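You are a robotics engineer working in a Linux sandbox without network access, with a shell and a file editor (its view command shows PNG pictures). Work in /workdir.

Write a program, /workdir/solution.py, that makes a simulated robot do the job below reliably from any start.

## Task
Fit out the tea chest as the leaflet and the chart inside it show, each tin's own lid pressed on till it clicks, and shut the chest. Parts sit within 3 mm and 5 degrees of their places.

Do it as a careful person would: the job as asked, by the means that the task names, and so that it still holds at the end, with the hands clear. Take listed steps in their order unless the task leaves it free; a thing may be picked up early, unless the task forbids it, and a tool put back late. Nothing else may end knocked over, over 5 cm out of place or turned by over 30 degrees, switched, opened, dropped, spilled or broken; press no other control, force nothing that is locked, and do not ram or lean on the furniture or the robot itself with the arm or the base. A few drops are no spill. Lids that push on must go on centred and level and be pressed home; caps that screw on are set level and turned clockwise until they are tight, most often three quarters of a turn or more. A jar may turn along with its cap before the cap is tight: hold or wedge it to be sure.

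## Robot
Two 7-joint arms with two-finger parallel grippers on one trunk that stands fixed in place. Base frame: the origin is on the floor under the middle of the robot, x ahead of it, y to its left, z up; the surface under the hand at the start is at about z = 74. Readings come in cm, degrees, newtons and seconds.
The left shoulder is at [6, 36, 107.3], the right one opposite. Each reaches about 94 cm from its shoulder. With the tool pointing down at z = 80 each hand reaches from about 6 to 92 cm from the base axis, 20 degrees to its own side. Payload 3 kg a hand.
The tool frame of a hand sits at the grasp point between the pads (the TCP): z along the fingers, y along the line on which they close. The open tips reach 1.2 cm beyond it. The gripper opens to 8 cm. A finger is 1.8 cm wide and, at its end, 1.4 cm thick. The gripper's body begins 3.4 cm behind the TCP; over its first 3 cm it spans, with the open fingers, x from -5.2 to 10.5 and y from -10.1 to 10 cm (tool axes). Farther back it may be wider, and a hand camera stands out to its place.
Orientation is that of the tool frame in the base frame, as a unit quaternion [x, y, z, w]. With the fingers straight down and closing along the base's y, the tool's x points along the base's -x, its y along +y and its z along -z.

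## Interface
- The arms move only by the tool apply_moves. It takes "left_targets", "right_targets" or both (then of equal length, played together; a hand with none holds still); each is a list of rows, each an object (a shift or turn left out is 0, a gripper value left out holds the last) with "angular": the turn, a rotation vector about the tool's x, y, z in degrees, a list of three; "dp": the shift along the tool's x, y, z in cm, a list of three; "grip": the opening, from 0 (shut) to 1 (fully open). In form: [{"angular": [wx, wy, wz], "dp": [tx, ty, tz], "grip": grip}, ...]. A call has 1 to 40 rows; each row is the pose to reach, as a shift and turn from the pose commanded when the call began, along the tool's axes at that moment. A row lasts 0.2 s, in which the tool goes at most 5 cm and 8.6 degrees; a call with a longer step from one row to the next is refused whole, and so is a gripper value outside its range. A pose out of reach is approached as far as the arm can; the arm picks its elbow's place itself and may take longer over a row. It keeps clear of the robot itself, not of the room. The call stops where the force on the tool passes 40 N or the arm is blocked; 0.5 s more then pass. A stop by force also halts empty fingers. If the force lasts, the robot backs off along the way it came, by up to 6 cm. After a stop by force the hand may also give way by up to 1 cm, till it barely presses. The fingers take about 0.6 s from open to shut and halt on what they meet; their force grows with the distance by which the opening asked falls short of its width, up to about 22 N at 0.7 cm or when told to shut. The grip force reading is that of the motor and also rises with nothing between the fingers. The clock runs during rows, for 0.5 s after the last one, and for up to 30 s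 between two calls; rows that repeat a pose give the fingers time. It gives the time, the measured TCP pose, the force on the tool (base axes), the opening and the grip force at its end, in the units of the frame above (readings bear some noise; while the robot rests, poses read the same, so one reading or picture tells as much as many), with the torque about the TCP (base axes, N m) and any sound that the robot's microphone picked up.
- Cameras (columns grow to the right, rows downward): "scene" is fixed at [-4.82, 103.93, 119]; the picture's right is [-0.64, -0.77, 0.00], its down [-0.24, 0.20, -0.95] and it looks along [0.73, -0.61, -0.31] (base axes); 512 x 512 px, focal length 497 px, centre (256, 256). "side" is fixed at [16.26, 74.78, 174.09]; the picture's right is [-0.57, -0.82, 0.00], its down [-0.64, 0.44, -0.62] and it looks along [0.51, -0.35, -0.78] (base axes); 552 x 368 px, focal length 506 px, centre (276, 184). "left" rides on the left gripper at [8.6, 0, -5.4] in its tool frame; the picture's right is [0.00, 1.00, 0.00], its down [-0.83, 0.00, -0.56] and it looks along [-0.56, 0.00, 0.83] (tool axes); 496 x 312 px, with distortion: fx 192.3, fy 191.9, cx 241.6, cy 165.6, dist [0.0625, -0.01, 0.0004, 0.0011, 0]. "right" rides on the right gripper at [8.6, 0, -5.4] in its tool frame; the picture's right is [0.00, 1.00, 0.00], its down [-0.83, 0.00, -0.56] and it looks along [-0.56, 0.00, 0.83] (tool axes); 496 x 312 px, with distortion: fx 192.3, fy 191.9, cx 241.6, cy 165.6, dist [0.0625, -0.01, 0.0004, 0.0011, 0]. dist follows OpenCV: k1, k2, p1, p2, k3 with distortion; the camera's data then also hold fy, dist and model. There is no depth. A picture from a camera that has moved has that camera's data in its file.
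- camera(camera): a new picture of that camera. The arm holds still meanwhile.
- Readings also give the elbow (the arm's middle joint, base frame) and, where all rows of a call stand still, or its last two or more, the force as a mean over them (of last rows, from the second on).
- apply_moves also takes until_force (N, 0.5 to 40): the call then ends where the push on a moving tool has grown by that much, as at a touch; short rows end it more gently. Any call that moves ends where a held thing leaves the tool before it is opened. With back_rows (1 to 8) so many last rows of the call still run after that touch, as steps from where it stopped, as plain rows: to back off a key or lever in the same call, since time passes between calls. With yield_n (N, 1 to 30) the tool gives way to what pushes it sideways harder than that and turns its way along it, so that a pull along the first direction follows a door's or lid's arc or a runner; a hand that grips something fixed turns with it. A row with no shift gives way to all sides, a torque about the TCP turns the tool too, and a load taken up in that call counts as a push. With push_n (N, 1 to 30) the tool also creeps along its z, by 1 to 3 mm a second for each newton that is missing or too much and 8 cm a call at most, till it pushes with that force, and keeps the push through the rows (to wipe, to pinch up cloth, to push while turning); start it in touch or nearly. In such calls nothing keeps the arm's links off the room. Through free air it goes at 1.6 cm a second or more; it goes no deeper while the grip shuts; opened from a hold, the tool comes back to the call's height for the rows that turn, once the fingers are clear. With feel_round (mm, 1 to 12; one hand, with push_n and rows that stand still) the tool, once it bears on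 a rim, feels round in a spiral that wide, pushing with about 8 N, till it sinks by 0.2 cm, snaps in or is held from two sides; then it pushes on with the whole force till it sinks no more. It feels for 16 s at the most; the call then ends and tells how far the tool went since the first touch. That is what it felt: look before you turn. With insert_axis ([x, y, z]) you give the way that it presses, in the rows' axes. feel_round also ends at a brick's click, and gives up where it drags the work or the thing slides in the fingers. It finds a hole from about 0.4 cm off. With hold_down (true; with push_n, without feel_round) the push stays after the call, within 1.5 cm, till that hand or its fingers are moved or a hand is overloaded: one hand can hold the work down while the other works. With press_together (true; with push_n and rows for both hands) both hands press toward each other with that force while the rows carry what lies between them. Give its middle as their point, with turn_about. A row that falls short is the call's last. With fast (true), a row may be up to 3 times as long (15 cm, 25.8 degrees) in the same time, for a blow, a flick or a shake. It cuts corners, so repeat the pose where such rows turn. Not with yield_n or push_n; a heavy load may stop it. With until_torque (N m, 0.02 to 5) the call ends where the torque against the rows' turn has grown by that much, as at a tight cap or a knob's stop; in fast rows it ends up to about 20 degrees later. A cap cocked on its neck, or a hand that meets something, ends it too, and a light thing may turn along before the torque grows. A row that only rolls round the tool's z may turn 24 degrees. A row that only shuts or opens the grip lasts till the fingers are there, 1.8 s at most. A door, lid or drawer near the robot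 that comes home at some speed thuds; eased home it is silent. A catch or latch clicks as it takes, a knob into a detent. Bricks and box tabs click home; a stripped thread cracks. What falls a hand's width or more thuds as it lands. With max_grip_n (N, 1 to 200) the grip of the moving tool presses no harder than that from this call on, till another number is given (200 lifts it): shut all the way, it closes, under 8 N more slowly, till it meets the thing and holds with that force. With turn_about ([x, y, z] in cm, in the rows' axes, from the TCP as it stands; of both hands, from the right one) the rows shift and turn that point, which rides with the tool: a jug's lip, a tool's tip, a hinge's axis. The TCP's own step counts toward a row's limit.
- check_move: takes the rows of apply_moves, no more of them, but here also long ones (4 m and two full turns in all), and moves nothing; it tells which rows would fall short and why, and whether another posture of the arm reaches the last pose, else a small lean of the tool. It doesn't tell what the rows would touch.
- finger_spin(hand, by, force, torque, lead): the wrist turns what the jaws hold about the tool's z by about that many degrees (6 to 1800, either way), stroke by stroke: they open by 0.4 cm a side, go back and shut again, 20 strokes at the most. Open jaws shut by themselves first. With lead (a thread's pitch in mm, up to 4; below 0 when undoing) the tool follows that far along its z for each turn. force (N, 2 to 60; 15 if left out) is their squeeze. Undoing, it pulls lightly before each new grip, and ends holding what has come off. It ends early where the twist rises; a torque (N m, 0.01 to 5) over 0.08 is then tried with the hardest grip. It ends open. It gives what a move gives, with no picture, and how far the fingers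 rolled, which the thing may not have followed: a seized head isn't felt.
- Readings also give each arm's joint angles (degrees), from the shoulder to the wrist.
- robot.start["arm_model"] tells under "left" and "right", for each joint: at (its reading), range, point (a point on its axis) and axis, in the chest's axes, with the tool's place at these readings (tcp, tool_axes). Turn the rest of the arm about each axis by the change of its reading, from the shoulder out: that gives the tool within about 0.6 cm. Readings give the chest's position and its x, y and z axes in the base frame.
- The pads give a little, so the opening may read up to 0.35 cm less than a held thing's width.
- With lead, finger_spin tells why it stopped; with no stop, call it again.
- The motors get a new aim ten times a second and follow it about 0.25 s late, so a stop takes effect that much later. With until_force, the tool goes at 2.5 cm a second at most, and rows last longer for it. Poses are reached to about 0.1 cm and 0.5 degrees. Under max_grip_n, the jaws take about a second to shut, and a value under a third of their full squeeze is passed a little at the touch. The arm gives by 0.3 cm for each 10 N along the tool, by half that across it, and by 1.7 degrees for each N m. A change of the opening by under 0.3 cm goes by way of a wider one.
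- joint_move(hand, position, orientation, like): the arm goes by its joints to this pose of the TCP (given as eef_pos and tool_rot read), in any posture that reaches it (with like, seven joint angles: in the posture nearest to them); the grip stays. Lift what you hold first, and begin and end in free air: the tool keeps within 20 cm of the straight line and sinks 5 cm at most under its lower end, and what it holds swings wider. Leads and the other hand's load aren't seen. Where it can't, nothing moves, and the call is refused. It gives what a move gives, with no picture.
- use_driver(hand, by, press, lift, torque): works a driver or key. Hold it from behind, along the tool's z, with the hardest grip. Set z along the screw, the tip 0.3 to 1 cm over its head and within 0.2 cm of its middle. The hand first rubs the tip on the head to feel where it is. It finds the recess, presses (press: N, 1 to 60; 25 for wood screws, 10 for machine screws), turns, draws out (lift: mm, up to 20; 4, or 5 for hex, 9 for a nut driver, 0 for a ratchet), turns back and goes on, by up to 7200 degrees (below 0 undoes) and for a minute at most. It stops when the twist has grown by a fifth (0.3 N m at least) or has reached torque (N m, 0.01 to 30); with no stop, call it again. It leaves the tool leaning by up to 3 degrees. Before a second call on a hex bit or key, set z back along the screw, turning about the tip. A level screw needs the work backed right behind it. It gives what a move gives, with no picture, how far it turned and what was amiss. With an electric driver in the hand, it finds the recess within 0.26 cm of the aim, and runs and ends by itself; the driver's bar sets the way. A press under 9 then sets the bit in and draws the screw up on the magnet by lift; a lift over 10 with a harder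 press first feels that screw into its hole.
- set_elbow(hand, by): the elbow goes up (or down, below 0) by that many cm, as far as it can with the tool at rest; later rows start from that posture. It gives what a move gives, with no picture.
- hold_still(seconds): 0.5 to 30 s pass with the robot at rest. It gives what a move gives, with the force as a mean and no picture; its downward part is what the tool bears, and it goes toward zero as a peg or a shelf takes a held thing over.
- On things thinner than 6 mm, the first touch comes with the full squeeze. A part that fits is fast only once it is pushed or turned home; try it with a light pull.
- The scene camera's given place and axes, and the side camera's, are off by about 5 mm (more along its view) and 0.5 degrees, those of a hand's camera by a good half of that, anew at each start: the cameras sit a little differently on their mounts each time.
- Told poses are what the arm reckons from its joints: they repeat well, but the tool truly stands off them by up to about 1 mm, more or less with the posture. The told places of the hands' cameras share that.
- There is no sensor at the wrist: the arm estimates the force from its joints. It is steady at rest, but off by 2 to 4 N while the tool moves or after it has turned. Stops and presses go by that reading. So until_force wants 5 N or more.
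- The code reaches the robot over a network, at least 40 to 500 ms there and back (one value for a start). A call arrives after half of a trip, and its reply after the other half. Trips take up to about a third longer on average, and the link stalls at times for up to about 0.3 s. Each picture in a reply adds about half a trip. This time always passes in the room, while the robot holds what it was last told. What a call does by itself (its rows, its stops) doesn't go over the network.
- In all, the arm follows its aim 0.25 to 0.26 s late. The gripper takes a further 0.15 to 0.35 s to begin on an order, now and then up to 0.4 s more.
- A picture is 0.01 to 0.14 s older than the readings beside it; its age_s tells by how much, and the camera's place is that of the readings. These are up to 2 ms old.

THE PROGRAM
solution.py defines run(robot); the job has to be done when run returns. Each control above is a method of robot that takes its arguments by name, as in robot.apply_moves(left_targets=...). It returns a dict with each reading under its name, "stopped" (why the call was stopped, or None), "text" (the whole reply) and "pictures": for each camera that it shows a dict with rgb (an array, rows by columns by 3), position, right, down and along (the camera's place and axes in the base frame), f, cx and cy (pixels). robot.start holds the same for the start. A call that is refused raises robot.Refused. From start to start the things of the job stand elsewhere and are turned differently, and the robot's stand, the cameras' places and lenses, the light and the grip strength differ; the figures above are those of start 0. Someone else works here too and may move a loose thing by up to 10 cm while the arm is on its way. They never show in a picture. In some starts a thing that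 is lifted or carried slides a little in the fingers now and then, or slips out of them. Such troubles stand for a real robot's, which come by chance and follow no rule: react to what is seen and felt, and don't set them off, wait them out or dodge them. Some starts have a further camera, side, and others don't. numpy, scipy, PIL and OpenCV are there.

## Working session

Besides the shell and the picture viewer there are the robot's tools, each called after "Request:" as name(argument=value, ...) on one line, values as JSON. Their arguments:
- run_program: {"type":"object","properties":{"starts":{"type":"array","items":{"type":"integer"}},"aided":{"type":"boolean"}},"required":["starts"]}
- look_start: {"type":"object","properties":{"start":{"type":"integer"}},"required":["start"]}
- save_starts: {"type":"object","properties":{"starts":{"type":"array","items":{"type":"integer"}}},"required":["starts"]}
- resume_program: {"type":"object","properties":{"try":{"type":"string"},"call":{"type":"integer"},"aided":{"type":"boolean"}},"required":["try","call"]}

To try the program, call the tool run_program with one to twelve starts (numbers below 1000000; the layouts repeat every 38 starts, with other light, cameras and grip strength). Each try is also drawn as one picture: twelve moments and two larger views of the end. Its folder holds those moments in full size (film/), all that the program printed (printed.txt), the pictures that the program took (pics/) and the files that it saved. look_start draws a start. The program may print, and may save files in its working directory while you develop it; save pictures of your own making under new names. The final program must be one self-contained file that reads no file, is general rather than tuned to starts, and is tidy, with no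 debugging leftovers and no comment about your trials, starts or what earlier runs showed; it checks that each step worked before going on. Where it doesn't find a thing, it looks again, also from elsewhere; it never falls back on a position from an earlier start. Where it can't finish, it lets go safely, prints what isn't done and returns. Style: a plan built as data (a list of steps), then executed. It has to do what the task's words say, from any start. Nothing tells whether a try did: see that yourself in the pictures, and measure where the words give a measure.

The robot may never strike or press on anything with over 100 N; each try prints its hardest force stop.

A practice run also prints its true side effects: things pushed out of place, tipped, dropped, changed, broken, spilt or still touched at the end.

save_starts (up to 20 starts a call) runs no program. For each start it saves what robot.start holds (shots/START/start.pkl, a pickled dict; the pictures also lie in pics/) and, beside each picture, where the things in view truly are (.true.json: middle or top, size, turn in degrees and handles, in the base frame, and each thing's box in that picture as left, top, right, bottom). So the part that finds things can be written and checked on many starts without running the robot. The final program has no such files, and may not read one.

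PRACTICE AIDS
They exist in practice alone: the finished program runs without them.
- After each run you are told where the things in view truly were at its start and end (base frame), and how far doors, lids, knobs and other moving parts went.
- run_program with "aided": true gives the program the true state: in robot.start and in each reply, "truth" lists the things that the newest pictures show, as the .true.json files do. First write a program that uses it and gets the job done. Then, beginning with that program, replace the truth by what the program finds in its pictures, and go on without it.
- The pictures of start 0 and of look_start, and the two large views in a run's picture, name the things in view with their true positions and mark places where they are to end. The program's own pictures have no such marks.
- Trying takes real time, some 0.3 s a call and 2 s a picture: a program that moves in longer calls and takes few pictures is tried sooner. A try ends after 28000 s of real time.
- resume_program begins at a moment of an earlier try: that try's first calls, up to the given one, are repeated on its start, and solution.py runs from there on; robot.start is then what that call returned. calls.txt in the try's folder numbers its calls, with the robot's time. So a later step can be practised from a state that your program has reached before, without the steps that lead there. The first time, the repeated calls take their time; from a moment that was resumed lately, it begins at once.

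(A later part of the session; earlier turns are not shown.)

View /workdir/tmp/a.png

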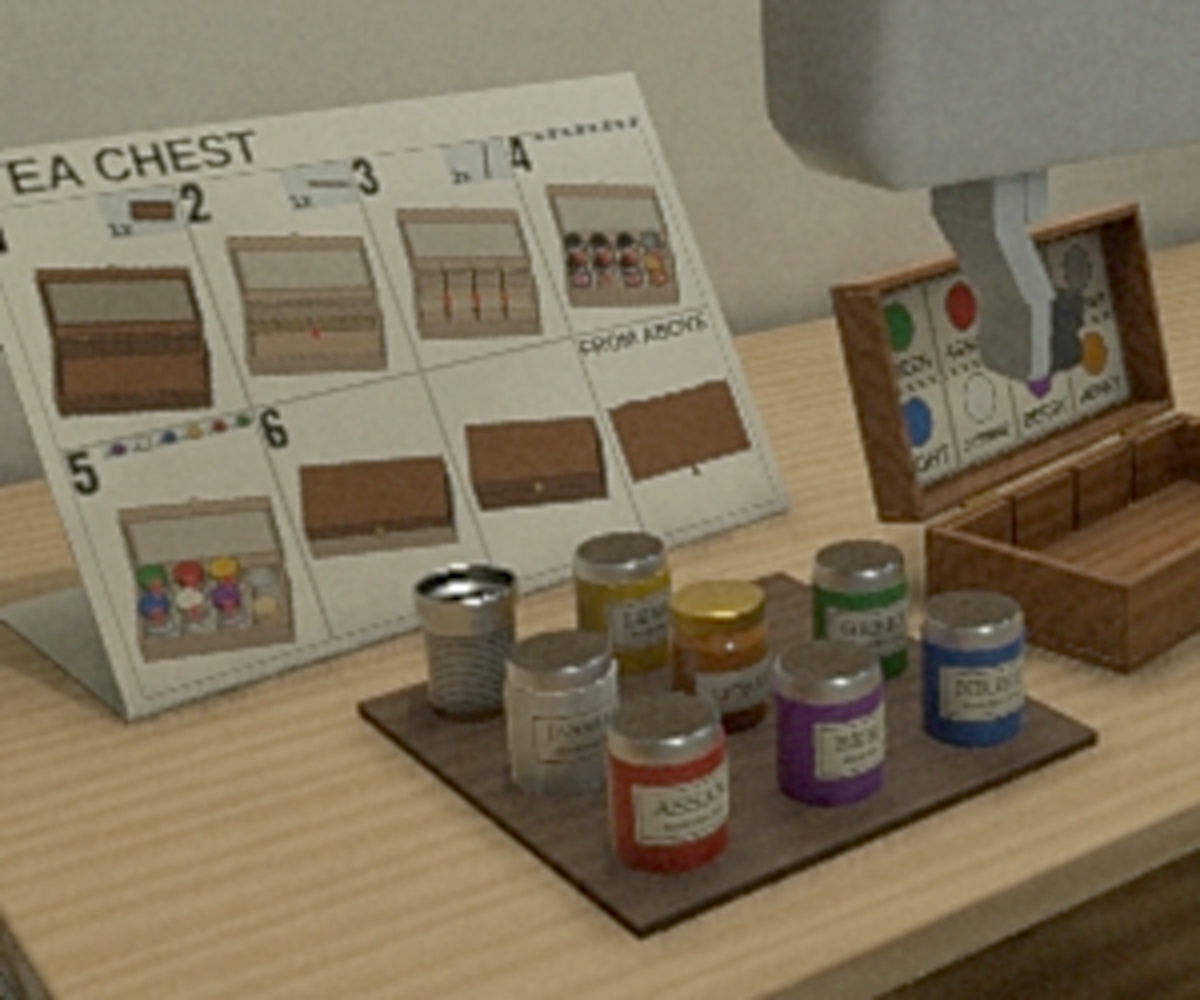

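View /workdir/tmp/b.png

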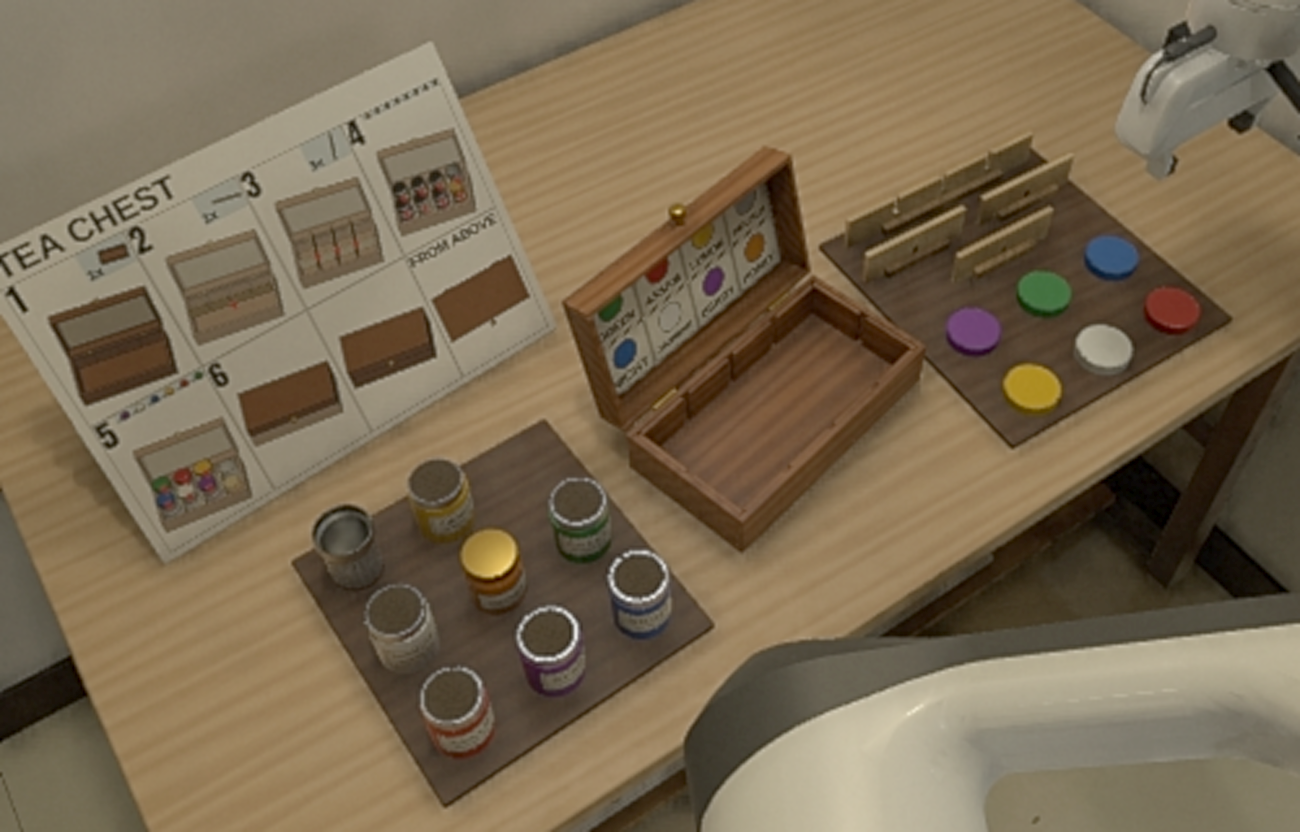

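View /workdir/tmp/c.png

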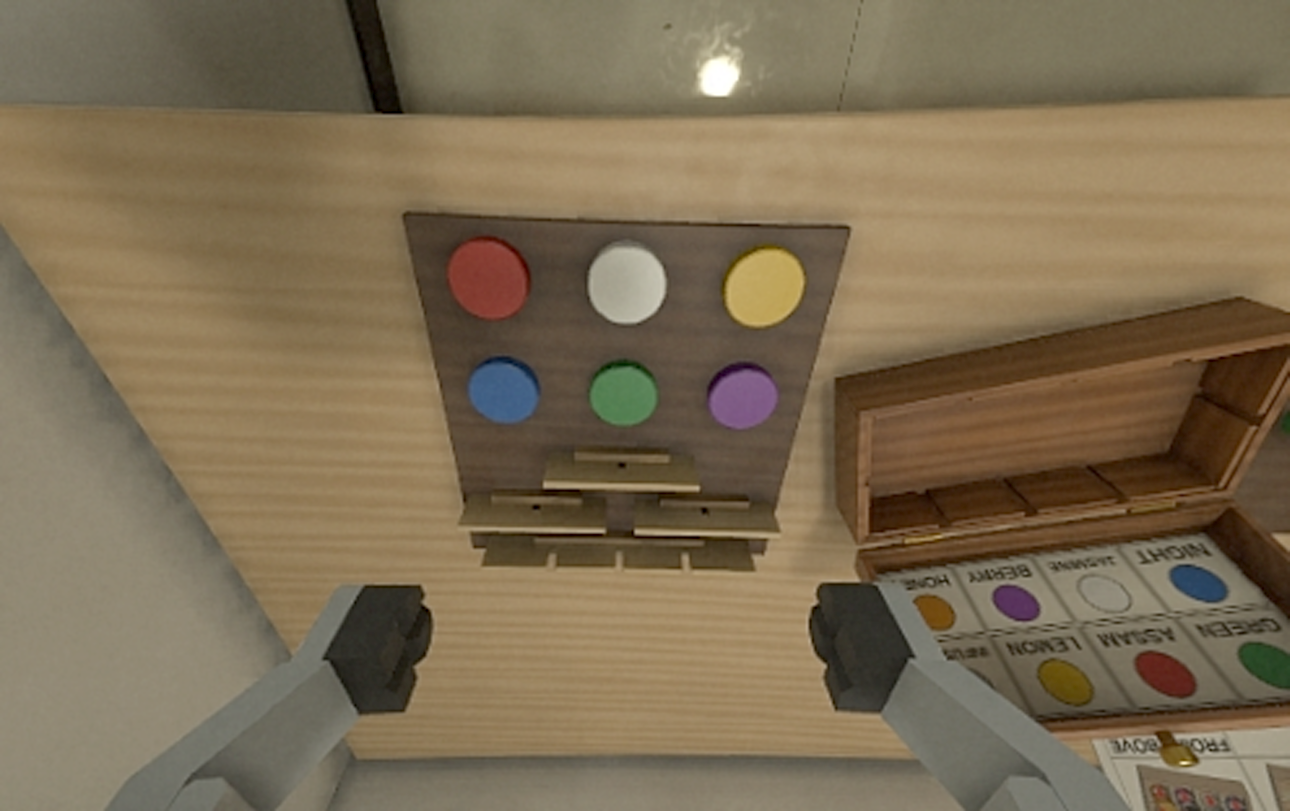

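```bash
cd /workdir; cat > summ.py <<'EOF'
import pickle, json, glob, os, cv2, numpy as np
for s in range(38):
    d=pickle.load(open(f'shots/{s}/start.pkl','rb'))
    th={}
    for f in glob.glob(f'shots/{s}/pics/*.true.json'):
        for t in json.load(open(f))['things']:
            th[(t['name'],tuple(t['centre']))]=t
    print(s, list(d['pictures']), d['left_eef_pos'], d['right_eef_pos'], d['chest position'], len(th))
    print('   ', '; '.join(f"{k[0].replace(' tea','').replace(' divider','D').replace(' tin lid','L')} {k[1][0]:.0f},{k[1][1]:.0f} y{t['yaw']:.0f}" for k,t in th.items()), [t['foot_top_z'] for k,t in th.items() if k[0]=='tea chest'])
EOF
python3 summ.py
```

```text
0 ['scene', 'right', 'left', 'side'] [25.95, 72.93, 108.76] [60.11, -3.09, 103.89] [0.02, 0.01, 107.29] 16
    tea chest 74,28 y-77; longD 88,-4 y-92; shortD 83,4 y-92; shortD 82,-11 y-92; shortD 78,-4 y-92; green tin 73,50 y-102; red tin 64,66 y-88; yellow tin 82,58 y-74; blue tin 64,49 y-102; white tin 73,67 y-88; purple tin 64,58 y-74; tea infuser 82,67 y-178; small honey jar 73,58 y-88; greenL 71,-3 y178; redL 62,-12 y178; yellowL 63,6 y178 [[74.0, 79.4]]
1 ['scene', 'right', 'left', 'side'] [26.17, 72.82, 99.55] [48.15, -6.05, 101.34] [0.0, -0.01, 107.3] 16
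    tea chest 74,27 y-93; longD 87,-6 y-97; shortD 83,2 y-97; shortD 81,-13 y-97; shortD 77,-5 y-97; green tin 73,49 y-104; red tin 64,67 y-90; yellow tin 82,58 y-76; blue tin 64,49 y-104; white tin 73,67 y-90; purple tin 64,58 y-76; tea infuser 82,67 y180; small honey jar 73,58 y-90; greenL 70,-4 y173; redL 61,-12 y173; yellowL 63,6 y173 [[74.0, 79.4]]
2 ['scene', 'right', 'left', 'side'] [45.69, 44.44, 108.16] [60.48, -0.91, 108.4] [0.0, 0.02, 107.31] 16
    tea chest 75,28 y-76; longD 88,-4 y-90; shortD 82,3 y-90; shortD 82,-12 y-90; shortD 78,-4 y-90; green tin 73,49 y-106; red tin 64,67 y-92; yellow tin 82,58 y-78; blue tin 64,50 y-106; white tin 73,67 y-92; purple tin 64,58 y-78; tea infuser 82,66 y178; small honey jar 73,58 y-92; greenL 71,-4 y180; redL 62,-14 y180; yellowL 62,5 y180 [[74.0, 79.4]]
3 ['scene', 'right', 'left', 'side'] [53.78, 41.69, 109.68] [48.34, -4.15, 100.79] [-0.0, -0.01, 107.31] 16
    tea chest 69,28 y-90; longD 87,-3 y-83; shortD 81,4 y-83; shortD 83,-11 y-83; shortD 77,-4 y-83; green tin 73,49 y-104; red tin 64,67 y-90; yellow tin 82,58 y-76; blue tin 64,49 y-104; white tin 73,67 y-90; purple tin 64,58 y-76; tea infuser 82,67 y180; small honey jar 73,58 y-90; greenL 70,-5 y-173; redL 63,-15 y-173; yellowL 61,4 y-173 [[74.0, 79.4]]
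4 ['scene', 'right', 'left', 'side'] [45.46, 47.32, 108.61] [48.33, -4.98, 101.77] [0.02, -0.0, 107.3] 16
    tea chest 70,28 y-105; longD 87,-3 y-88; shortD 82,5 y-88; shortD 83,-10 y-88; shortD 77,-3 y-88; green tin 73,50 y-103; red tin 64,67 y-89; yellow tin 82,58 y-75; blue tin 64,49 y-103; white tin 73,67 y-89; purple tin 64,58 y-75; tea infuser 82,67 y-179; small honey jar 73,58 y-89; greenL 71,-3 y-178; redL 62,-13 y-178; yellowL 62,6 y-178 [[74.0, 79.4]]
5 ['scene', 'right', 'left', 'side'] [43.31, 32.7, 108.76] [55.04, -4.03, 107.83] [-0.0, -0.02, 107.28] 16
    tea chest 72,27 y-105; longD 88,-6 y-91; shortD 83,1 y-91; shortD 82,-14 y-91; shortD 78,-6 y-91; green tin 73,49 y-104; red tin 64,67 y-90; yellow tin 82,58 y-76; blue tin 64,49 y-104; white tin 73,67 y-90; purple tin 64,58 y-76; tea infuser 82,67 y180; small honey jar 73,58 y-90; greenL 71,-6 y179; redL 62,-15 y179; yellowL 63,4 y179 [[74.0, 79.4]]
6 ['scene', 'right', 'left', 'side'] [50.02, 37.46, 107.47] [40.82, -4.3, 109.93] [-0.01, 0.03, 107.3] 16
    tea chest 70,29 y-79; longD 88,-4 y-90; shortD 82,3 y-90; shortD 82,-12 y-90; shortD 78,-4 y-90; green tin 73,49 y-104; red tin 64,67 y-90; yellow tin 82,58 y-76; blue tin 64,49 y-104; white tin 73,67 y-90; purple tin 64,58 y-76; tea infuser 82,67 y180; small honey jar 73,58 y-90; greenL 71,-4 y180; redL 62,-14 y180; yellowL 62,5 y180 [[74.0, 79.4]]
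7 ['scene', 'right', 'left', 'side'] [26.18, 72.86, 102.49] [48.51, -0.25, 99.13] [0.0, 0.01, 107.29] 16
    tea chest 68,26 y-80; longD 88,-5 y-88; shortD 82,2 y-88; shortD 83,-13 y-88; shortD 78,-5 y-88; green tin 73,50 y-103; red tin 64,67 y-89; yellow tin 82,59 y-75; blue tin 64,50 y-103; white tin 73,67 y-89; purple tin 64,58 y-75; tea infuser 82,67 y-179; small honey jar 73,59 y-89; greenL 71,-6 y-178; redL 63,-15 y-178; yellowL 62,3 y-178 [[74.0, 79.4]]
8 ['scene', 'right', 'left', 'side'] [48.74, 39.17, 108.87] [48.27, -5.26, 100.67] [-0.01, -0.0, 107.3] 16
    tea chest 68,28 y-92; longD 87,-2 y-83; shortD 81,5 y-83; shortD 83,-10 y-83; shortD 77,-3 y-83; green tin 73,49 y-104; red tin 64,67 y-90; yellow tin 82,58 y-76; blue tin 64,49 y-104; white tin 73,67 y-90; purple tin 64,58 y-76; tea infuser 82,67 y180; small honey jar 73,58 y-90; greenL 71,-4 y-173; redL 63,-14 y-173; yellowL 61,4 y-173 [[74.0, 79.4]]
9 ['scene', 'right', 'left', 'side'] [25.35, 73.25, 102.53] [47.95, -7.26, 101.19] [0.01, -0.0, 107.31] 16
    tea chest 74,30 y-79; longD 88,-4 y-91; shortD 83,4 y-91; shortD 83,-11 y-91; shortD 78,-4 y-91; green tin 73,51 y-106; red tin 64,68 y-92; yellow tin 82,59 y-78; blue tin 64,51 y-106; white tin 73,68 y-92; purple tin 64,60 y-78; tea infuser 82,68 y178; small honey jar 73,59 y-92; greenL 71,-4 y179; redL 62,-13 y179; yellowL 63,6 y179 [[74.0, 79.4]]
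10 ['scene', 'right', 'left', 'side'] [46.68, 45.37, 104.37] [40.78, -4.83, 104.81] [-0.0, 0.02, 107.3] 16
    tea chest 76,28 y-85; longD 87,-4 y-86; shortD 82,3 y-86; shortD 83,-12 y-86; shortD 77,-5 y-86; green tin 74,51 y-98; red tin 64,67 y-84; yellow tin 82,60 y-70; blue tin 65,50 y-98; white tin 72,68 y-84; purple tin 64,58 y-70; tea infuser 81,69 y-174; small honey jar 73,60 y-84; greenL 70,-6 y-176; redL 62,-15 y-176; yellowL 61,3 y-176 [[74.0, 79.4]]
11 ['scene', 'right', 'left', 'side'] [44.02, 48.26, 101.16] [40.78, -4.77, 109.38] [0.0, 0.0, 107.3] 16
    tea chest 74,30 y-92; longD 88,-6 y-99; shortD 84,2 y-99; shortD 82,-13 y-99; shortD 78,-4 y-99; green tin 73,51 y-105; red tin 64,68 y-91; yellow tin 82,59 y-77; blue tin 64,51 y-105; white tin 73,68 y-91; purple tin 64,59 y-77; tea infuser 82,68 y179; small honey jar 73,59 y-91; greenL 71,-4 y171; redL 61,-11 y171; yellowL 64,7 y171 [[74.0, 79.4]]
12 ['scene', 'right', 'left', 'side'] [50.32, 41.15, 105.72] [66.45, -1.71, 103.22] [-0.02, -0.01, 107.29] 16
    tea chest 74,28 y-89; longD 88,-5 y-93; shortD 83,3 y-93; shortD 82,-12 y-93; shortD 78,-4 y-93; green tin 73,49 y-104; red tin 64,67 y-90; yellow tin 82,58 y-76; blue tin 64,49 y-104; white tin 73,67 y-90; purple tin 64,58 y-76; tea infuser 82,67 y180; small honey jar 73,58 y-90; greenL 71,-4 y177; redL 62,-12 y177; yellowL 63,6 y177 [[74.0, 79.4]]
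13 ['scene', 'right', 'left', 'side'] [43.36, 33.72, 108.11] [56.1, -1.33, 100.9] [-0.01, -0.01, 107.28] 16
    tea chest 69,27 y-113; longD 88,-4 y-90; shortD 82,3 y-90; shortD 82,-12 y-90; shortD 78,-4 y-90; green tin 73,49 y-104; red tin 64,67 y-90; yellow tin 82,58 y-76; blue tin 64,49 y-104; white tin 73,67 y-90; purple tin 64,58 y-76; tea infuser 82,67 y180; small honey jar 73,58 y-90; greenL 71,-4 y180; redL 62,-14 y180; yellowL 62,5 y180 [[74.0, 79.4]]
14 ['scene', 'right', 'left', 'side'] [52.6, 45.05, 100.92] [65.88, -1.68, 105.75] [0.02, 0.01, 107.3] 16
    tea chest 75,30 y-91; longD 88,-6 y-99; shortD 84,2 y-99; shortD 82,-13 y-99; shortD 78,-5 y-99; green tin 73,51 y-102; red tin 64,68 y-88; yellow tin 82,60 y-74; blue tin 64,51 y-102; white tin 73,68 y-88; purple tin 64,59 y-74; tea infuser 82,69 y-178; small honey jar 73,60 y-88; greenL 71,-4 y171; redL 61,-12 y171; yellowL 64,7 y171 [[74.0, 79.4]]
15 ['scene', 'right', 'left', 'side'] [25.67, 73.08, 103.77] [53.47, -0.94, 104.85] [-0.01, 0.0, 107.31] 16
    tea chest 69,29 y-86; longD 88,-6 y-97; shortD 84,2 y-97; shortD 82,-13 y-97; shortD 78,-5 y-97; green tin 73,49 y-104; red tin 64,67 y-90; yellow tin 82,58 y-76; blue tin 64,49 y-104; white tin 73,67 y-90; purple tin 64,58 y-76; tea infuser 82,67 y180; small honey jar 73,58 y-90; greenL 71,-4 y173; redL 62,-13 y173; yellowL 64,6 y173 [[74.0, 79.4]]
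16 ['scene', 'right', 'left', 'side'] [46.68, 47.38, 108.45] [48.31, -4.4, 102.07] [-0.0, 0.01, 107.3] 16
    tea chest 70,28 y-89; longD 88,-3 y-83; shortD 82,4 y-83; shortD 84,-11 y-83; shortD 78,-4 y-83; green tin 73,49 y-104; red tin 64,67 y-90; yellow tin 82,58 y-76; blue tin 64,49 y-104; white tin 73,67 y-90; purple tin 64,58 y-76; tea infuser 82,67 y180; small honey jar 73,58 y-90; greenL 71,-5 y-173; redL 64,-15 y-173; yellowL 62,4 y-173 [[74.0, 79.4]]
17 ['scene', 'right', 'left', 'side'] [46.67, 43.68, 103.58] [58.33, -3.77, 106.18] [-0.0, 0.01, 107.3] 16
    tea chest 72,28 y-100; longD 88,-4 y-93; shortD 83,4 y-93; shortD 82,-11 y-93; shortD 78,-4 y-93; green tin 73,49 y-104; red tin 64,67 y-90; yellow tin 82,58 y-76; blue tin 64,49 y-104; white tin 73,67 y-90; purple tin 64,58 y-76; tea infuser 82,67 y180; small honey jar 73,58 y-90; greenL 71,-3 y177; redL 62,-12 y177; yellowL 63,6 y177 [[74.0, 79.4]]
18 ['scene', 'right', 'left', 'side'] [48.83, 38.64, 107.3] [54.15, -1.8, 106.96] [0.01, 0.01, 107.29] 16
    tea chest 71,28 y-100; longD 88,-3 y-91; shortD 83,4 y-91; shortD 83,-11 y-91; shortD 78,-3 y-91; green tin 73,50 y-102; red tin 64,67 y-88; yellow tin 82,58 y-74; blue tin 64,49 y-102; white tin 73,67 y-88; purple tin 64,58 y-74; tea infuser 82,67 y-178; small honey jar 73,58 y-88; greenL 71,-3 y179; redL 62,-12 y179; yellowL 63,6 y179 [[74.0, 79.4]]
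19 ['scene', 'right', 'left', 'side'] [26.15, 72.79, 100.27] [48.29, -4.51, 100.87] [0.01, -0.01, 107.31] 16
    tea chest 69,28 y-103; longD 88,-4 y-81; shortD 82,3 y-81; shortD 84,-12 y-81; shortD 78,-6 y-81; green tin 73,49 y-104; red tin 64,67 y-90; yellow tin 82,58 y-76; blue tin 64,49 y-104; white tin 73,67 y-90; purple tin 64,58 y-76; tea infuser 82,67 y180; small honey jar 73,58 y-90; greenL 71,-6 y-171; redL 64,-17 y-171; yellowL 62,1 y-171 [[74.0, 79.4]]
20 ['scene', 'right', 'left', 'side'] [44.11, 45.48, 105.21] [48.23, -5.49, 99.18] [0.0, 0.02, 107.3] 16
    tea chest 75,30 y-85; longD 88,-4 y-90; shortD 82,3 y-90; shortD 82,-12 y-90; shortD 78,-4 y-90; green tin 73,51 y-102; red tin 64,68 y-88; yellow tin 82,60 y-74; blue tin 64,50 y-102; white tin 73,68 y-88; purple tin 64,59 y-74; tea infuser 82,68 y-178; small honey jar 73,59 y-88; greenL 71,-4 y180; redL 62,-14 y180; yellowL 62,5 y180 [[74.0, 79.4]]
21 ['scene', 'right', 'left', 'side'] [44.86, 43.03, 107.23] [40.73, -4.96, 107.92] [0.0, 0.01, 107.3] 16
    tea chest 75,29 y-97; longD 88,-6 y-94; shortD 83,2 y-94; shortD 82,-13 y-94; shortD 78,-6 y-94; green tin 73,49 y-104; red tin 64,67 y-90; yellow tin 82,58 y-76; blue tin 64,49 y-104; white tin 73,67 y-90; purple tin 64,58 y-76; tea infuser 82,67 y180; small honey jar 73,58 y-90; greenL 71,-5 y176; redL 62,-14 y176; yellowL 63,5 y176 [[74.0, 79.4]]
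22 ['scene', 'right', 'left', 'side'] [56.09, 41.72, 105.66] [48.25, -5.04, 101.53] [0.01, 0.02, 107.3] 16
    tea chest 69,27 y-95; longD 88,-4 y-89; shortD 82,4 y-89; shortD 83,-11 y-89; shortD 78,-4 y-89; green tin 73,50 y-105; red tin 64,67 y-91; yellow tin 82,58 y-77; blue tin 64,50 y-105; white tin 73,67 y-91; purple tin 64,59 y-77; tea infuser 82,67 y179; small honey jar 73,59 y-91; greenL 71,-4 y-179; redL 62,-13 y-179; yellowL 62,5 y-179 [[74.0, 79.4]]
23 ['scene', 'right', 'left', 'side'] [54.42, 42.28, 102.15] [40.62, -6.09, 109.46] [-0.0, 0.0, 107.31] 16
    tea chest 73,28 y-108; longD 87,-4 y-91; shortD 83,3 y-91; shortD 82,-12 y-91; shortD 77,-4 y-91; green tin 73,49 y-104; red tin 64,67 y-90; yellow tin 82,58 y-76; blue tin 64,49 y-104; white tin 73,67 y-90; purple tin 64,58 y-76; tea infuser 82,67 y180; small honey jar 73,58 y-90; greenL 71,-4 y179; redL 62,-13 y179; yellowL 62,6 y179 [[74.0, 79.4]]
24 ['scene', 'right', 'left', 'side'] [25.97, 72.95, 100.69] [48.36, -3.51, 104.14] [-0.01, 0.01, 107.28] 16
    tea chest 70,28 y-87; longD 88,-6 y-91; shortD 83,1 y-91; shortD 83,-14 y-91; shortD 78,-6 y-91; green tin 73,49 y-104; red tin 64,67 y-90; yellow tin 82,58 y-76; blue tin 64,49 y-104; white tin 73,67 y-90; purple tin 64,58 y-76; tea infuser 82,67 y180; small honey jar 73,58 y-90; greenL 71,-6 y179; redL 62,-15 y179; yellowL 63,3 y179 [[74.0, 79.4]]
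25 ['scene', 'right', 'left', 'side'] [49.73, 33.83, 100.54] [67.8, -12.96, 101.52] [-0.0, -0.01, 107.28] 16
    tea chest 76,25 y-73; longD 88,-6 y-84; shortD 82,1 y-84; shortD 83,-14 y-84; shortD 78,-7 y-84; green tin 73,49 y-104; red tin 64,66 y-90; yellow tin 82,57 y-76; blue tin 64,49 y-104; white tin 73,66 y-90; purple tin 64,57 y-76; tea infuser 82,66 y-180; small honey jar 73,57 y-90; greenL 71,-8 y-174; redL 63,-18 y-174; yellowL 61,0 y-174 [[74.0, 79.4]]
26 ['scene', 'right', 'left', 'side'] [26.05, 72.88, 101.02] [67.86, -3.48, 104.18] [0.0, -0.0, 107.32] 16
    tea chest 75,28 y-88; longD 87,-4 y-90; shortD 82,3 y-90; shortD 82,-12 y-90; shortD 77,-4 y-90; green tin 73,49 y-104; red tin 64,66 y-90; yellow tin 82,58 y-76; blue tin 64,49 y-104; white tin 74,66 y-90; purple tin 64,58 y-76; tea infuser 82,66 y180; small honey jar 73,58 y-90; greenL 71,-4 y180; redL 62,-13 y180; yellowL 62,5 y180 [[74.0, 79.4]]
27 ['scene', 'right', 'left', 'side'] [43.68, 35.14, 107.58] [59.41, -1.33, 104.53] [0.0, 0.0, 107.3] 16
    tea chest 72,28 y-90; longD 87,-3 y-89; shortD 82,5 y-89; shortD 82,-10 y-89; shortD 77,-3 y-89; green tin 73,50 y-106; red tin 64,67 y-92; yellow tin 82,58 y-78; blue tin 64,50 y-106; white tin 73,67 y-92; purple tin 64,59 y-78; tea infuser 82,67 y178; small honey jar 73,58 y-92; greenL 70,-3 y-179; redL 62,-12 y-179; yellowL 62,6 y-179 [[74.0, 79.4]]
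28 ['scene', 'right', 'left', 'side'] [26.46, 72.67, 103.9] [56.79, -10.42, 104.4] [-0.01, -0.0, 107.29] 16
    tea chest 75,26 y-67; longD 87,-6 y-93; shortD 83,2 y-93; shortD 82,-13 y-93; shortD 77,-6 y-93; green tin 73,49 y-104; red tin 64,67 y-90; yellow tin 82,58 y-76; blue tin 64,49 y-104; white tin 73,67 y-90; purple tin 64,58 y-76; tea infuser 82,67 y180; small honey jar 73,58 y-90; greenL 71,-5 y177; redL 62,-14 y177; yellowL 62,4 y177 [[74.0, 79.4]]
29 ['scene', 'right', 'left', 'side'] [48.17, 35.91, 106.97] [53.27, -2.48, 100.97] [-0.01, -0.0, 107.3] 16
    tea chest 74,28 y-78; longD 87,-4 y-93; shortD 83,4 y-93; shortD 82,-11 y-93; shortD 77,-4 y-93; green tin 74,51 y-101; red tin 64,67 y-87; yellow tin 82,60 y-73; blue tin 65,50 y-101; white tin 73,68 y-87; purple tin 64,59 y-73; tea infuser 82,68 y-177; small honey jar 73,59 y-87; greenL 71,-3 y177; redL 62,-12 y177; yellowL 62,6 y177 [[74.0, 79.4]]
30 ['scene', 'right', 'left', 'side'] [25.55, 73.17, 102.49] [48.37, -3.92, 102.56] [-0.02, -0.0, 107.3] 16
    tea chest 70,29 y-95; longD 87,-6 y-98; shortD 83,2 y-98; shortD 81,-13 y-98; shortD 77,-5 y-98; green tin 73,49 y-104; red tin 64,67 y-90; yellow tin 82,58 y-76; blue tin 64,49 y-104; white tin 73,67 y-90; purple tin 64,58 y-76; tea infuser 82,67 y180; small honey jar 73,58 y-90; greenL 71,-4 y172; redL 61,-12 y172; yellowL 64,7 y172 [[74.0, 79.4]]
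31 ['scene', 'right', 'left', 'side'] [46.78, 48.59, 106.75] [48.33, -3.81, 103.77] [-0.01, 0.01, 107.29] 16
    tea chest 70,26 y-95; longD 87,-6 y-93; shortD 83,1 y-93; shortD 82,-14 y-93; shortD 78,-6 y-93; green tin 73,49 y-104; red tin 64,66 y-90; yellow tin 82,58 y-76; blue tin 64,49 y-104; white tin 73,66 y-90; purple tin 64,58 y-76; tea infuser 82,66 y-180; small honey jar 73,58 y-90; greenL 71,-5 y177; redL 62,-14 y177; yellowL 63,4 y177 [[74.0, 79.4]]
32 ['scene', 'right', 'left', 'side'] [44.38, 45.06, 100.81] [65.51, -1.1, 103.1] [0.01, -0.0, 107.3] 16
    tea chest 68,28 y-74; longD 88,-4 y-88; shortD 82,4 y-88; shortD 83,-11 y-88; shortD 78,-4 y-88; green tin 73,51 y-103; red tin 64,68 y-89; yellow tin 82,60 y-75; blue tin 64,51 y-103; white tin 73,68 y-89; purple tin 64,59 y-75; tea infuser 82,68 y-179; small honey jar 73,60 y-89; greenL 71,-4 y-178; redL 63,-13 y-178; yellowL 62,5 y-178 [[74.0, 79.4]]
33 ['scene', 'right', 'left', 'side'] [46.21, 46.17, 106.2] [55.48, -1.41, 101.37] [-0.03, -0.01, 107.3] 16
    tea chest 69,29 y-98; longD 88,-4 y-94; shortD 84,4 y-94; shortD 82,-11 y-94; shortD 78,-3 y-94; green tin 73,49 y-104; red tin 64,67 y-90; yellow tin 82,58 y-76; blue tin 64,49 y-104; white tin 73,67 y-90; purple tin 64,58 y-76; tea infuser 82,67 y180; small honey jar 73,58 y-90; greenL 71,-3 y176; redL 62,-12 y176; yellowL 63,7 y176 [[74.0, 79.4]]
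34 ['scene', 'right', 'left', 'side'] [25.76, 73.06, 108.31] [65.43, -1.91, 109.37] [0.0, 0.01, 107.3] 16
    tea chest 71,28 y-88; longD 88,-5 y-95; shortD 84,3 y-95; shortD 82,-12 y-95; shortD 78,-4 y-95; green tin 73,49 y-104; red tin 64,67 y-90; yellow tin 82,58 y-76; blue tin 64,49 y-104; white tin 73,67 y-90; purple tin 64,58 y-76; tea infuser 82,67 y180; small honey jar 73,58 y-90; greenL 71,-3 y175; redL 62,-12 y175; yellowL 64,6 y175 [[74.0, 79.4]]
35 ['scene', 'right', 'left', 'side'] [26.16, 72.77, 101.75] [40.62, -5.73, 107.28] [-0.01, -0.01, 107.3] 16
    tea chest 72,27 y-87; longD 88,-6 y-95; shortD 83,2 y-95; shortD 82,-13 y-95; shortD 78,-5 y-95; green tin 73,49 y-104; red tin 64,67 y-90; yellow tin 82,58 y-76; blue tin 64,49 y-104; white tin 73,67 y-90; purple tin 64,58 y-76; tea infuser 82,67 y180; small honey jar 73,58 y-90; greenL 71,-5 y175; redL 62,-13 y175; yellowL 63,5 y175 [[74.0, 79.4]]
36 ['scene', 'right', 'left', 'side'] [48.55, 41.53, 109.15] [55.92, -3.45, 99.23] [0.01, 0.01, 107.31] 16
    tea chest 69,29 y-88; longD 87,-5 y-92; shortD 82,2 y-92; shortD 82,-12 y-92; shortD 77,-5 y-92; green tin 73,49 y-104; red tin 64,67 y-90; yellow tin 82,58 y-76; blue tin 64,49 y-104; white tin 73,67 y-90; purple tin 64,58 y-76; tea infuser 82,67 y180; small honey jar 73,58 y-90; greenL 70,-5 y178; redL 62,-14 y178; yellowL 62,5 y178 [[74.0, 79.4]]
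37 ['scene', 'right', 'left', 'side'] [47.59, 46.07, 105.85] [40.74, -5.2, 105.73] [0.01, -0.01, 107.29] 16
    tea chest 76,29 y-93; longD 88,-4 y-90; shortD 82,3 y-90; shortD 82,-12 y-90; shortD 78,-4 y-90; green tin 74,51 y-99; red tin 64,67 y-85; yellow tin 82,60 y-71; blue tin 65,50 y-99; white tin 73,68 y-85; purple tin 65,58 y-71; tea infuser 82,69 y-175; small honey jar 74,59 y-85; greenL 71,-4 y180; redL 62,-14 y180; yellowL 62,5 y180 [[74.0, 79.4]]
```

```bash
cd /workdir; python3 -c "
import cv2, numpy as np
for name,ss in (('m1',range(0,12)),('m2',range(12,24)),('m3',range(24,36))):
    ims=[cv2.imread(f'shots/{s}/pics/000_side.png') for s in ss]
    ims=[cv2.putText(cv2.resize(i,(552,368)),str(s),(5,20),0,0.7,(0,255,255),2) for i,s in zip(ims,ss)]
    cv2.imwrite(f'tmp/{name}.png',np.vstack([np.hstack(ims[i:i+3]) for i in range(0,12,3)]))
"
```

```text
(no output)
```

View /workdir/tmp/m1.png

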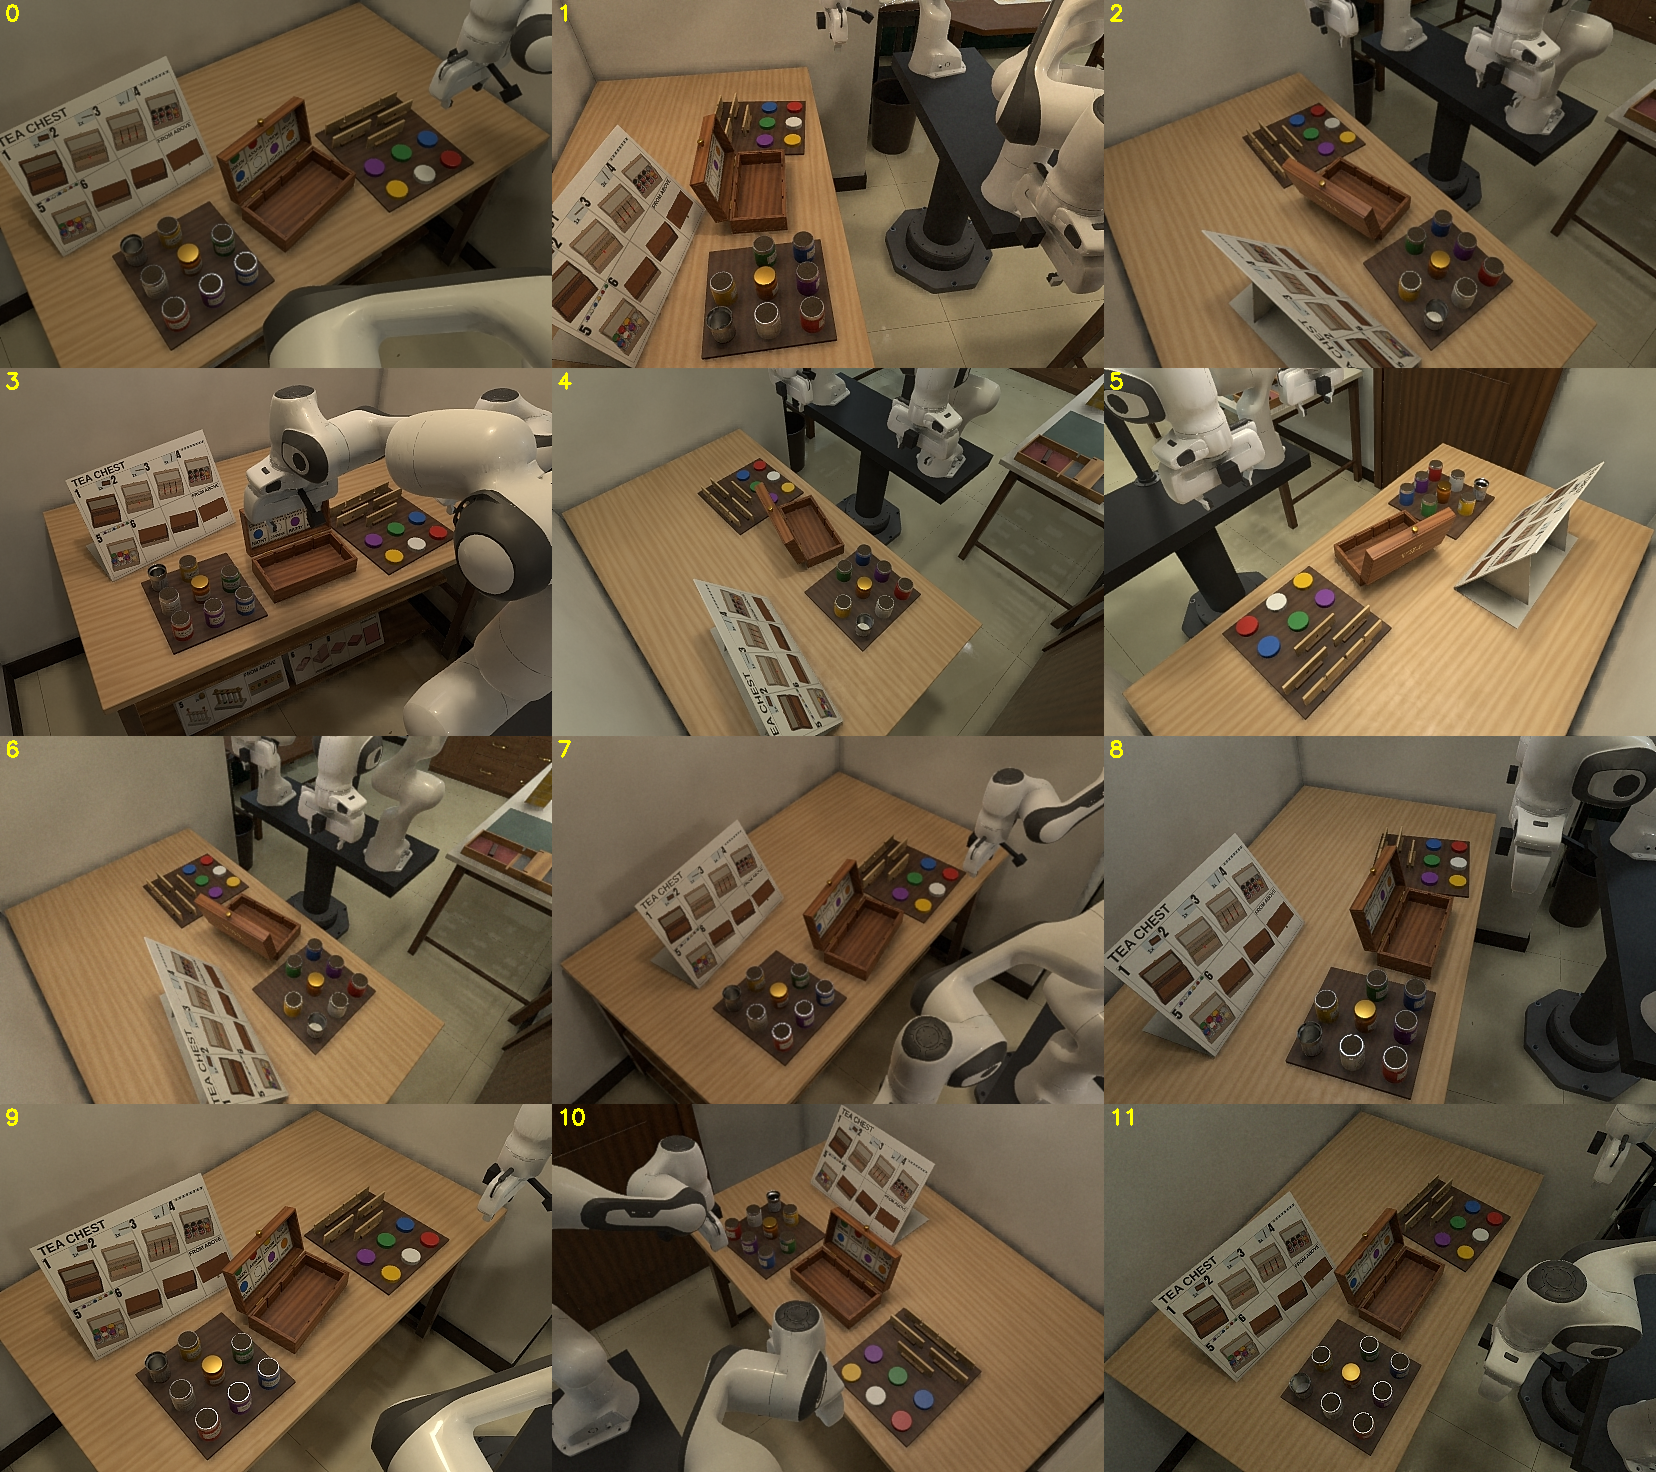

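View /workdir/tmp/m2.png

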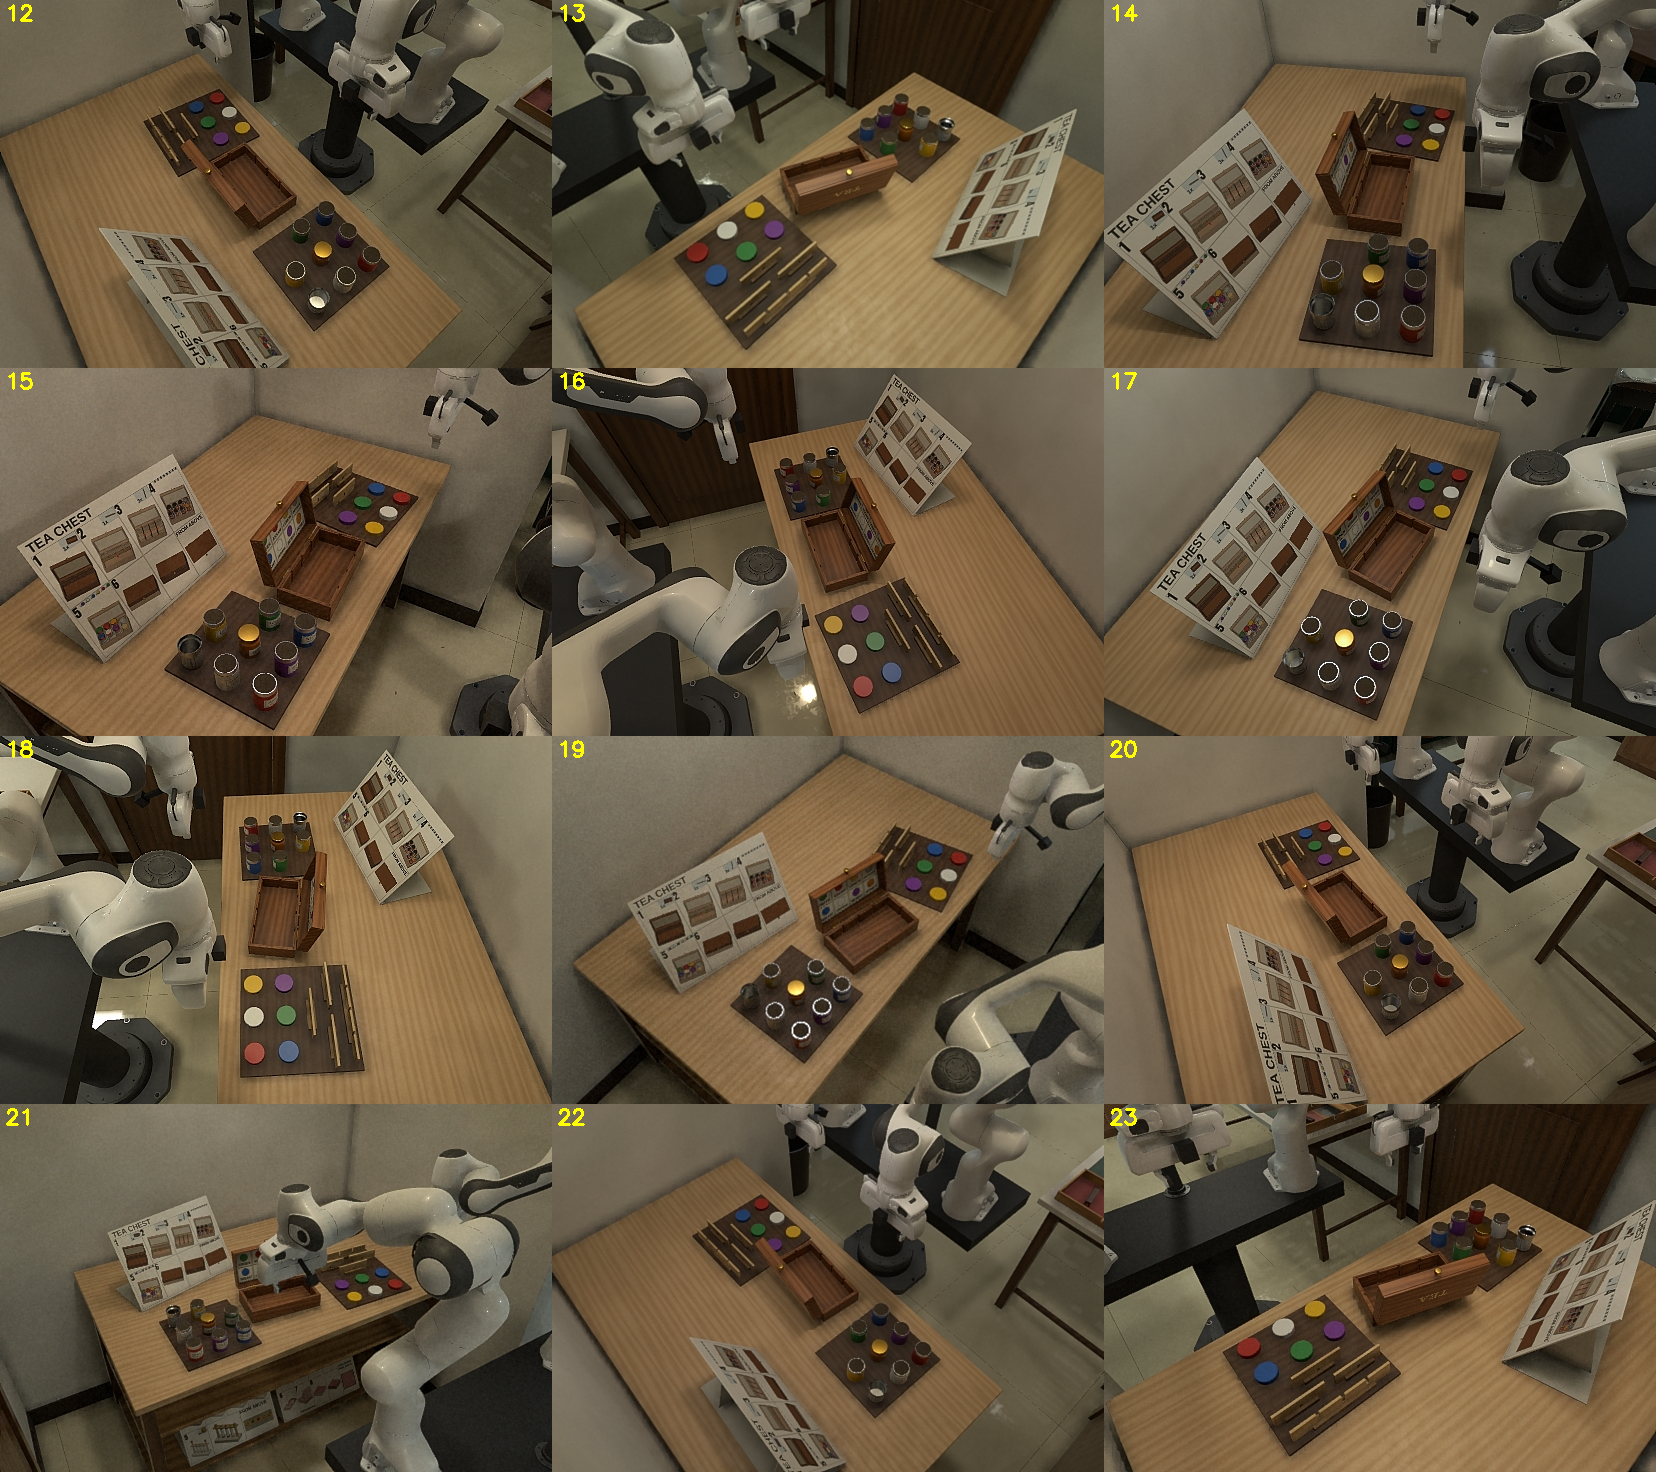

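```bash
cd /workdir; cat > lib0.py <<'EOF'
import numpy as np, time
from scipy.spatial.transform import Rotation as Rot
def down(yaw=0., pitch=0., roll=0.):
    """tool down; yaw about base z; pitch>0 tilts fingers toward tool -x (forward); roll about tool x"""
    R0=np.array([[-1.,0,0],[0,1,0],[0,0,-1]])
    return Rot.from_euler('z',yaw,degrees=True).as_matrix()@R0@Rot.from_euler('y',-pitch,degrees=True).as_matrix()@Rot.from_euler('x',roll,degrees=True).as_matrix()
class Arm:
    def __init__(s,robot,hand):
        s.r=robot; s.h=hand; s.last=robot.start
    def pose(s):
        return np.array(s.last[s.h+'_eef_pos'],float), Rot.from_quat(s.last[s.h+'_tool_rot']).as_matrix()
    def go(s,p,R=None,grip=None,step=4.,astep=8.,**kw):
        p0,R0=s.pose()
        if R is None: R=R0
        dp=R0.T@(np.array(p,float)-p0); w=np.degrees(Rot.from_matrix(R0.T@R).as_rotvec())
        n=int(max(1,np.ceil(np.linalg.norm(dp)/step),np.ceil(np.linalg.norm(w)/astep)))
        rows=[dict(dp=list(dp*(i+1)/n),angular=list(w*(i+1)/n)) for i in range(n)]
        if grip is not None:
            for r in rows: r['grip']=grip
        s.last=s.r.apply_moves(**{s.h+'_targets':rows},**kw)
        return s.last
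    def cam_to(s,c,R):
        return s.go(np.array(c)-R@np.array([8.6,0,-5.4]),R)
    def pic(s,cam=None):
        r=s.r.camera(camera=cam or s.h); return r['pictures'][cam or s.h]
EOF
cat lib0.py > solution.py; cat >> solution.py <<'EOF'
def run(robot):
    L=Arm(robot,'left'); Rr=Arm(robot,'right')
    print([t['name'] for t in robot.start.get('truth',[])] if isinstance(robot.start.get('truth'),list) else robot.start.get('truth'))
    t=time.time()
    r=L.go([55,58,100],down(0)); print(r['text'], list(r.keys()), list(r['pictures'].keys()), time.time()-t)
    t=time.time(); r=robot.camera(camera='left'); print(r['text'], list(r.keys()), time.time()-t)
    L.go([70,58,95],down(0)); L.pic()
    L.go([75,58,92],down(0,-20)); L.pic()
    L.go([80,55,100],down(0,40)); L.pic(); print(L.last['text'])
    L.go([60,40,105],down(13,0))
    L.go([68,26,95],down(13,0)); L.pic()
    L.go([74,27,95],down(13,-25)); L.pic()
    L.go([68,26,88],down(13,20)); L.pic()
    L.pic('scene'); L.pic('side')
    L.go([60,50,105],down(13,0))
    Rr.go([75,-4,90],down(0,0)); Rr.pic()
    Rr.go([76,-4,84],down(0,20)); Rr.pic()
    Rr.go([82,-4,92],down(0,-25)); Rr.pic(); print(Rr.last['text'])
    Rr.pic('scene'); Rr.pic('side')
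EOF
```

```text
(no output)
```

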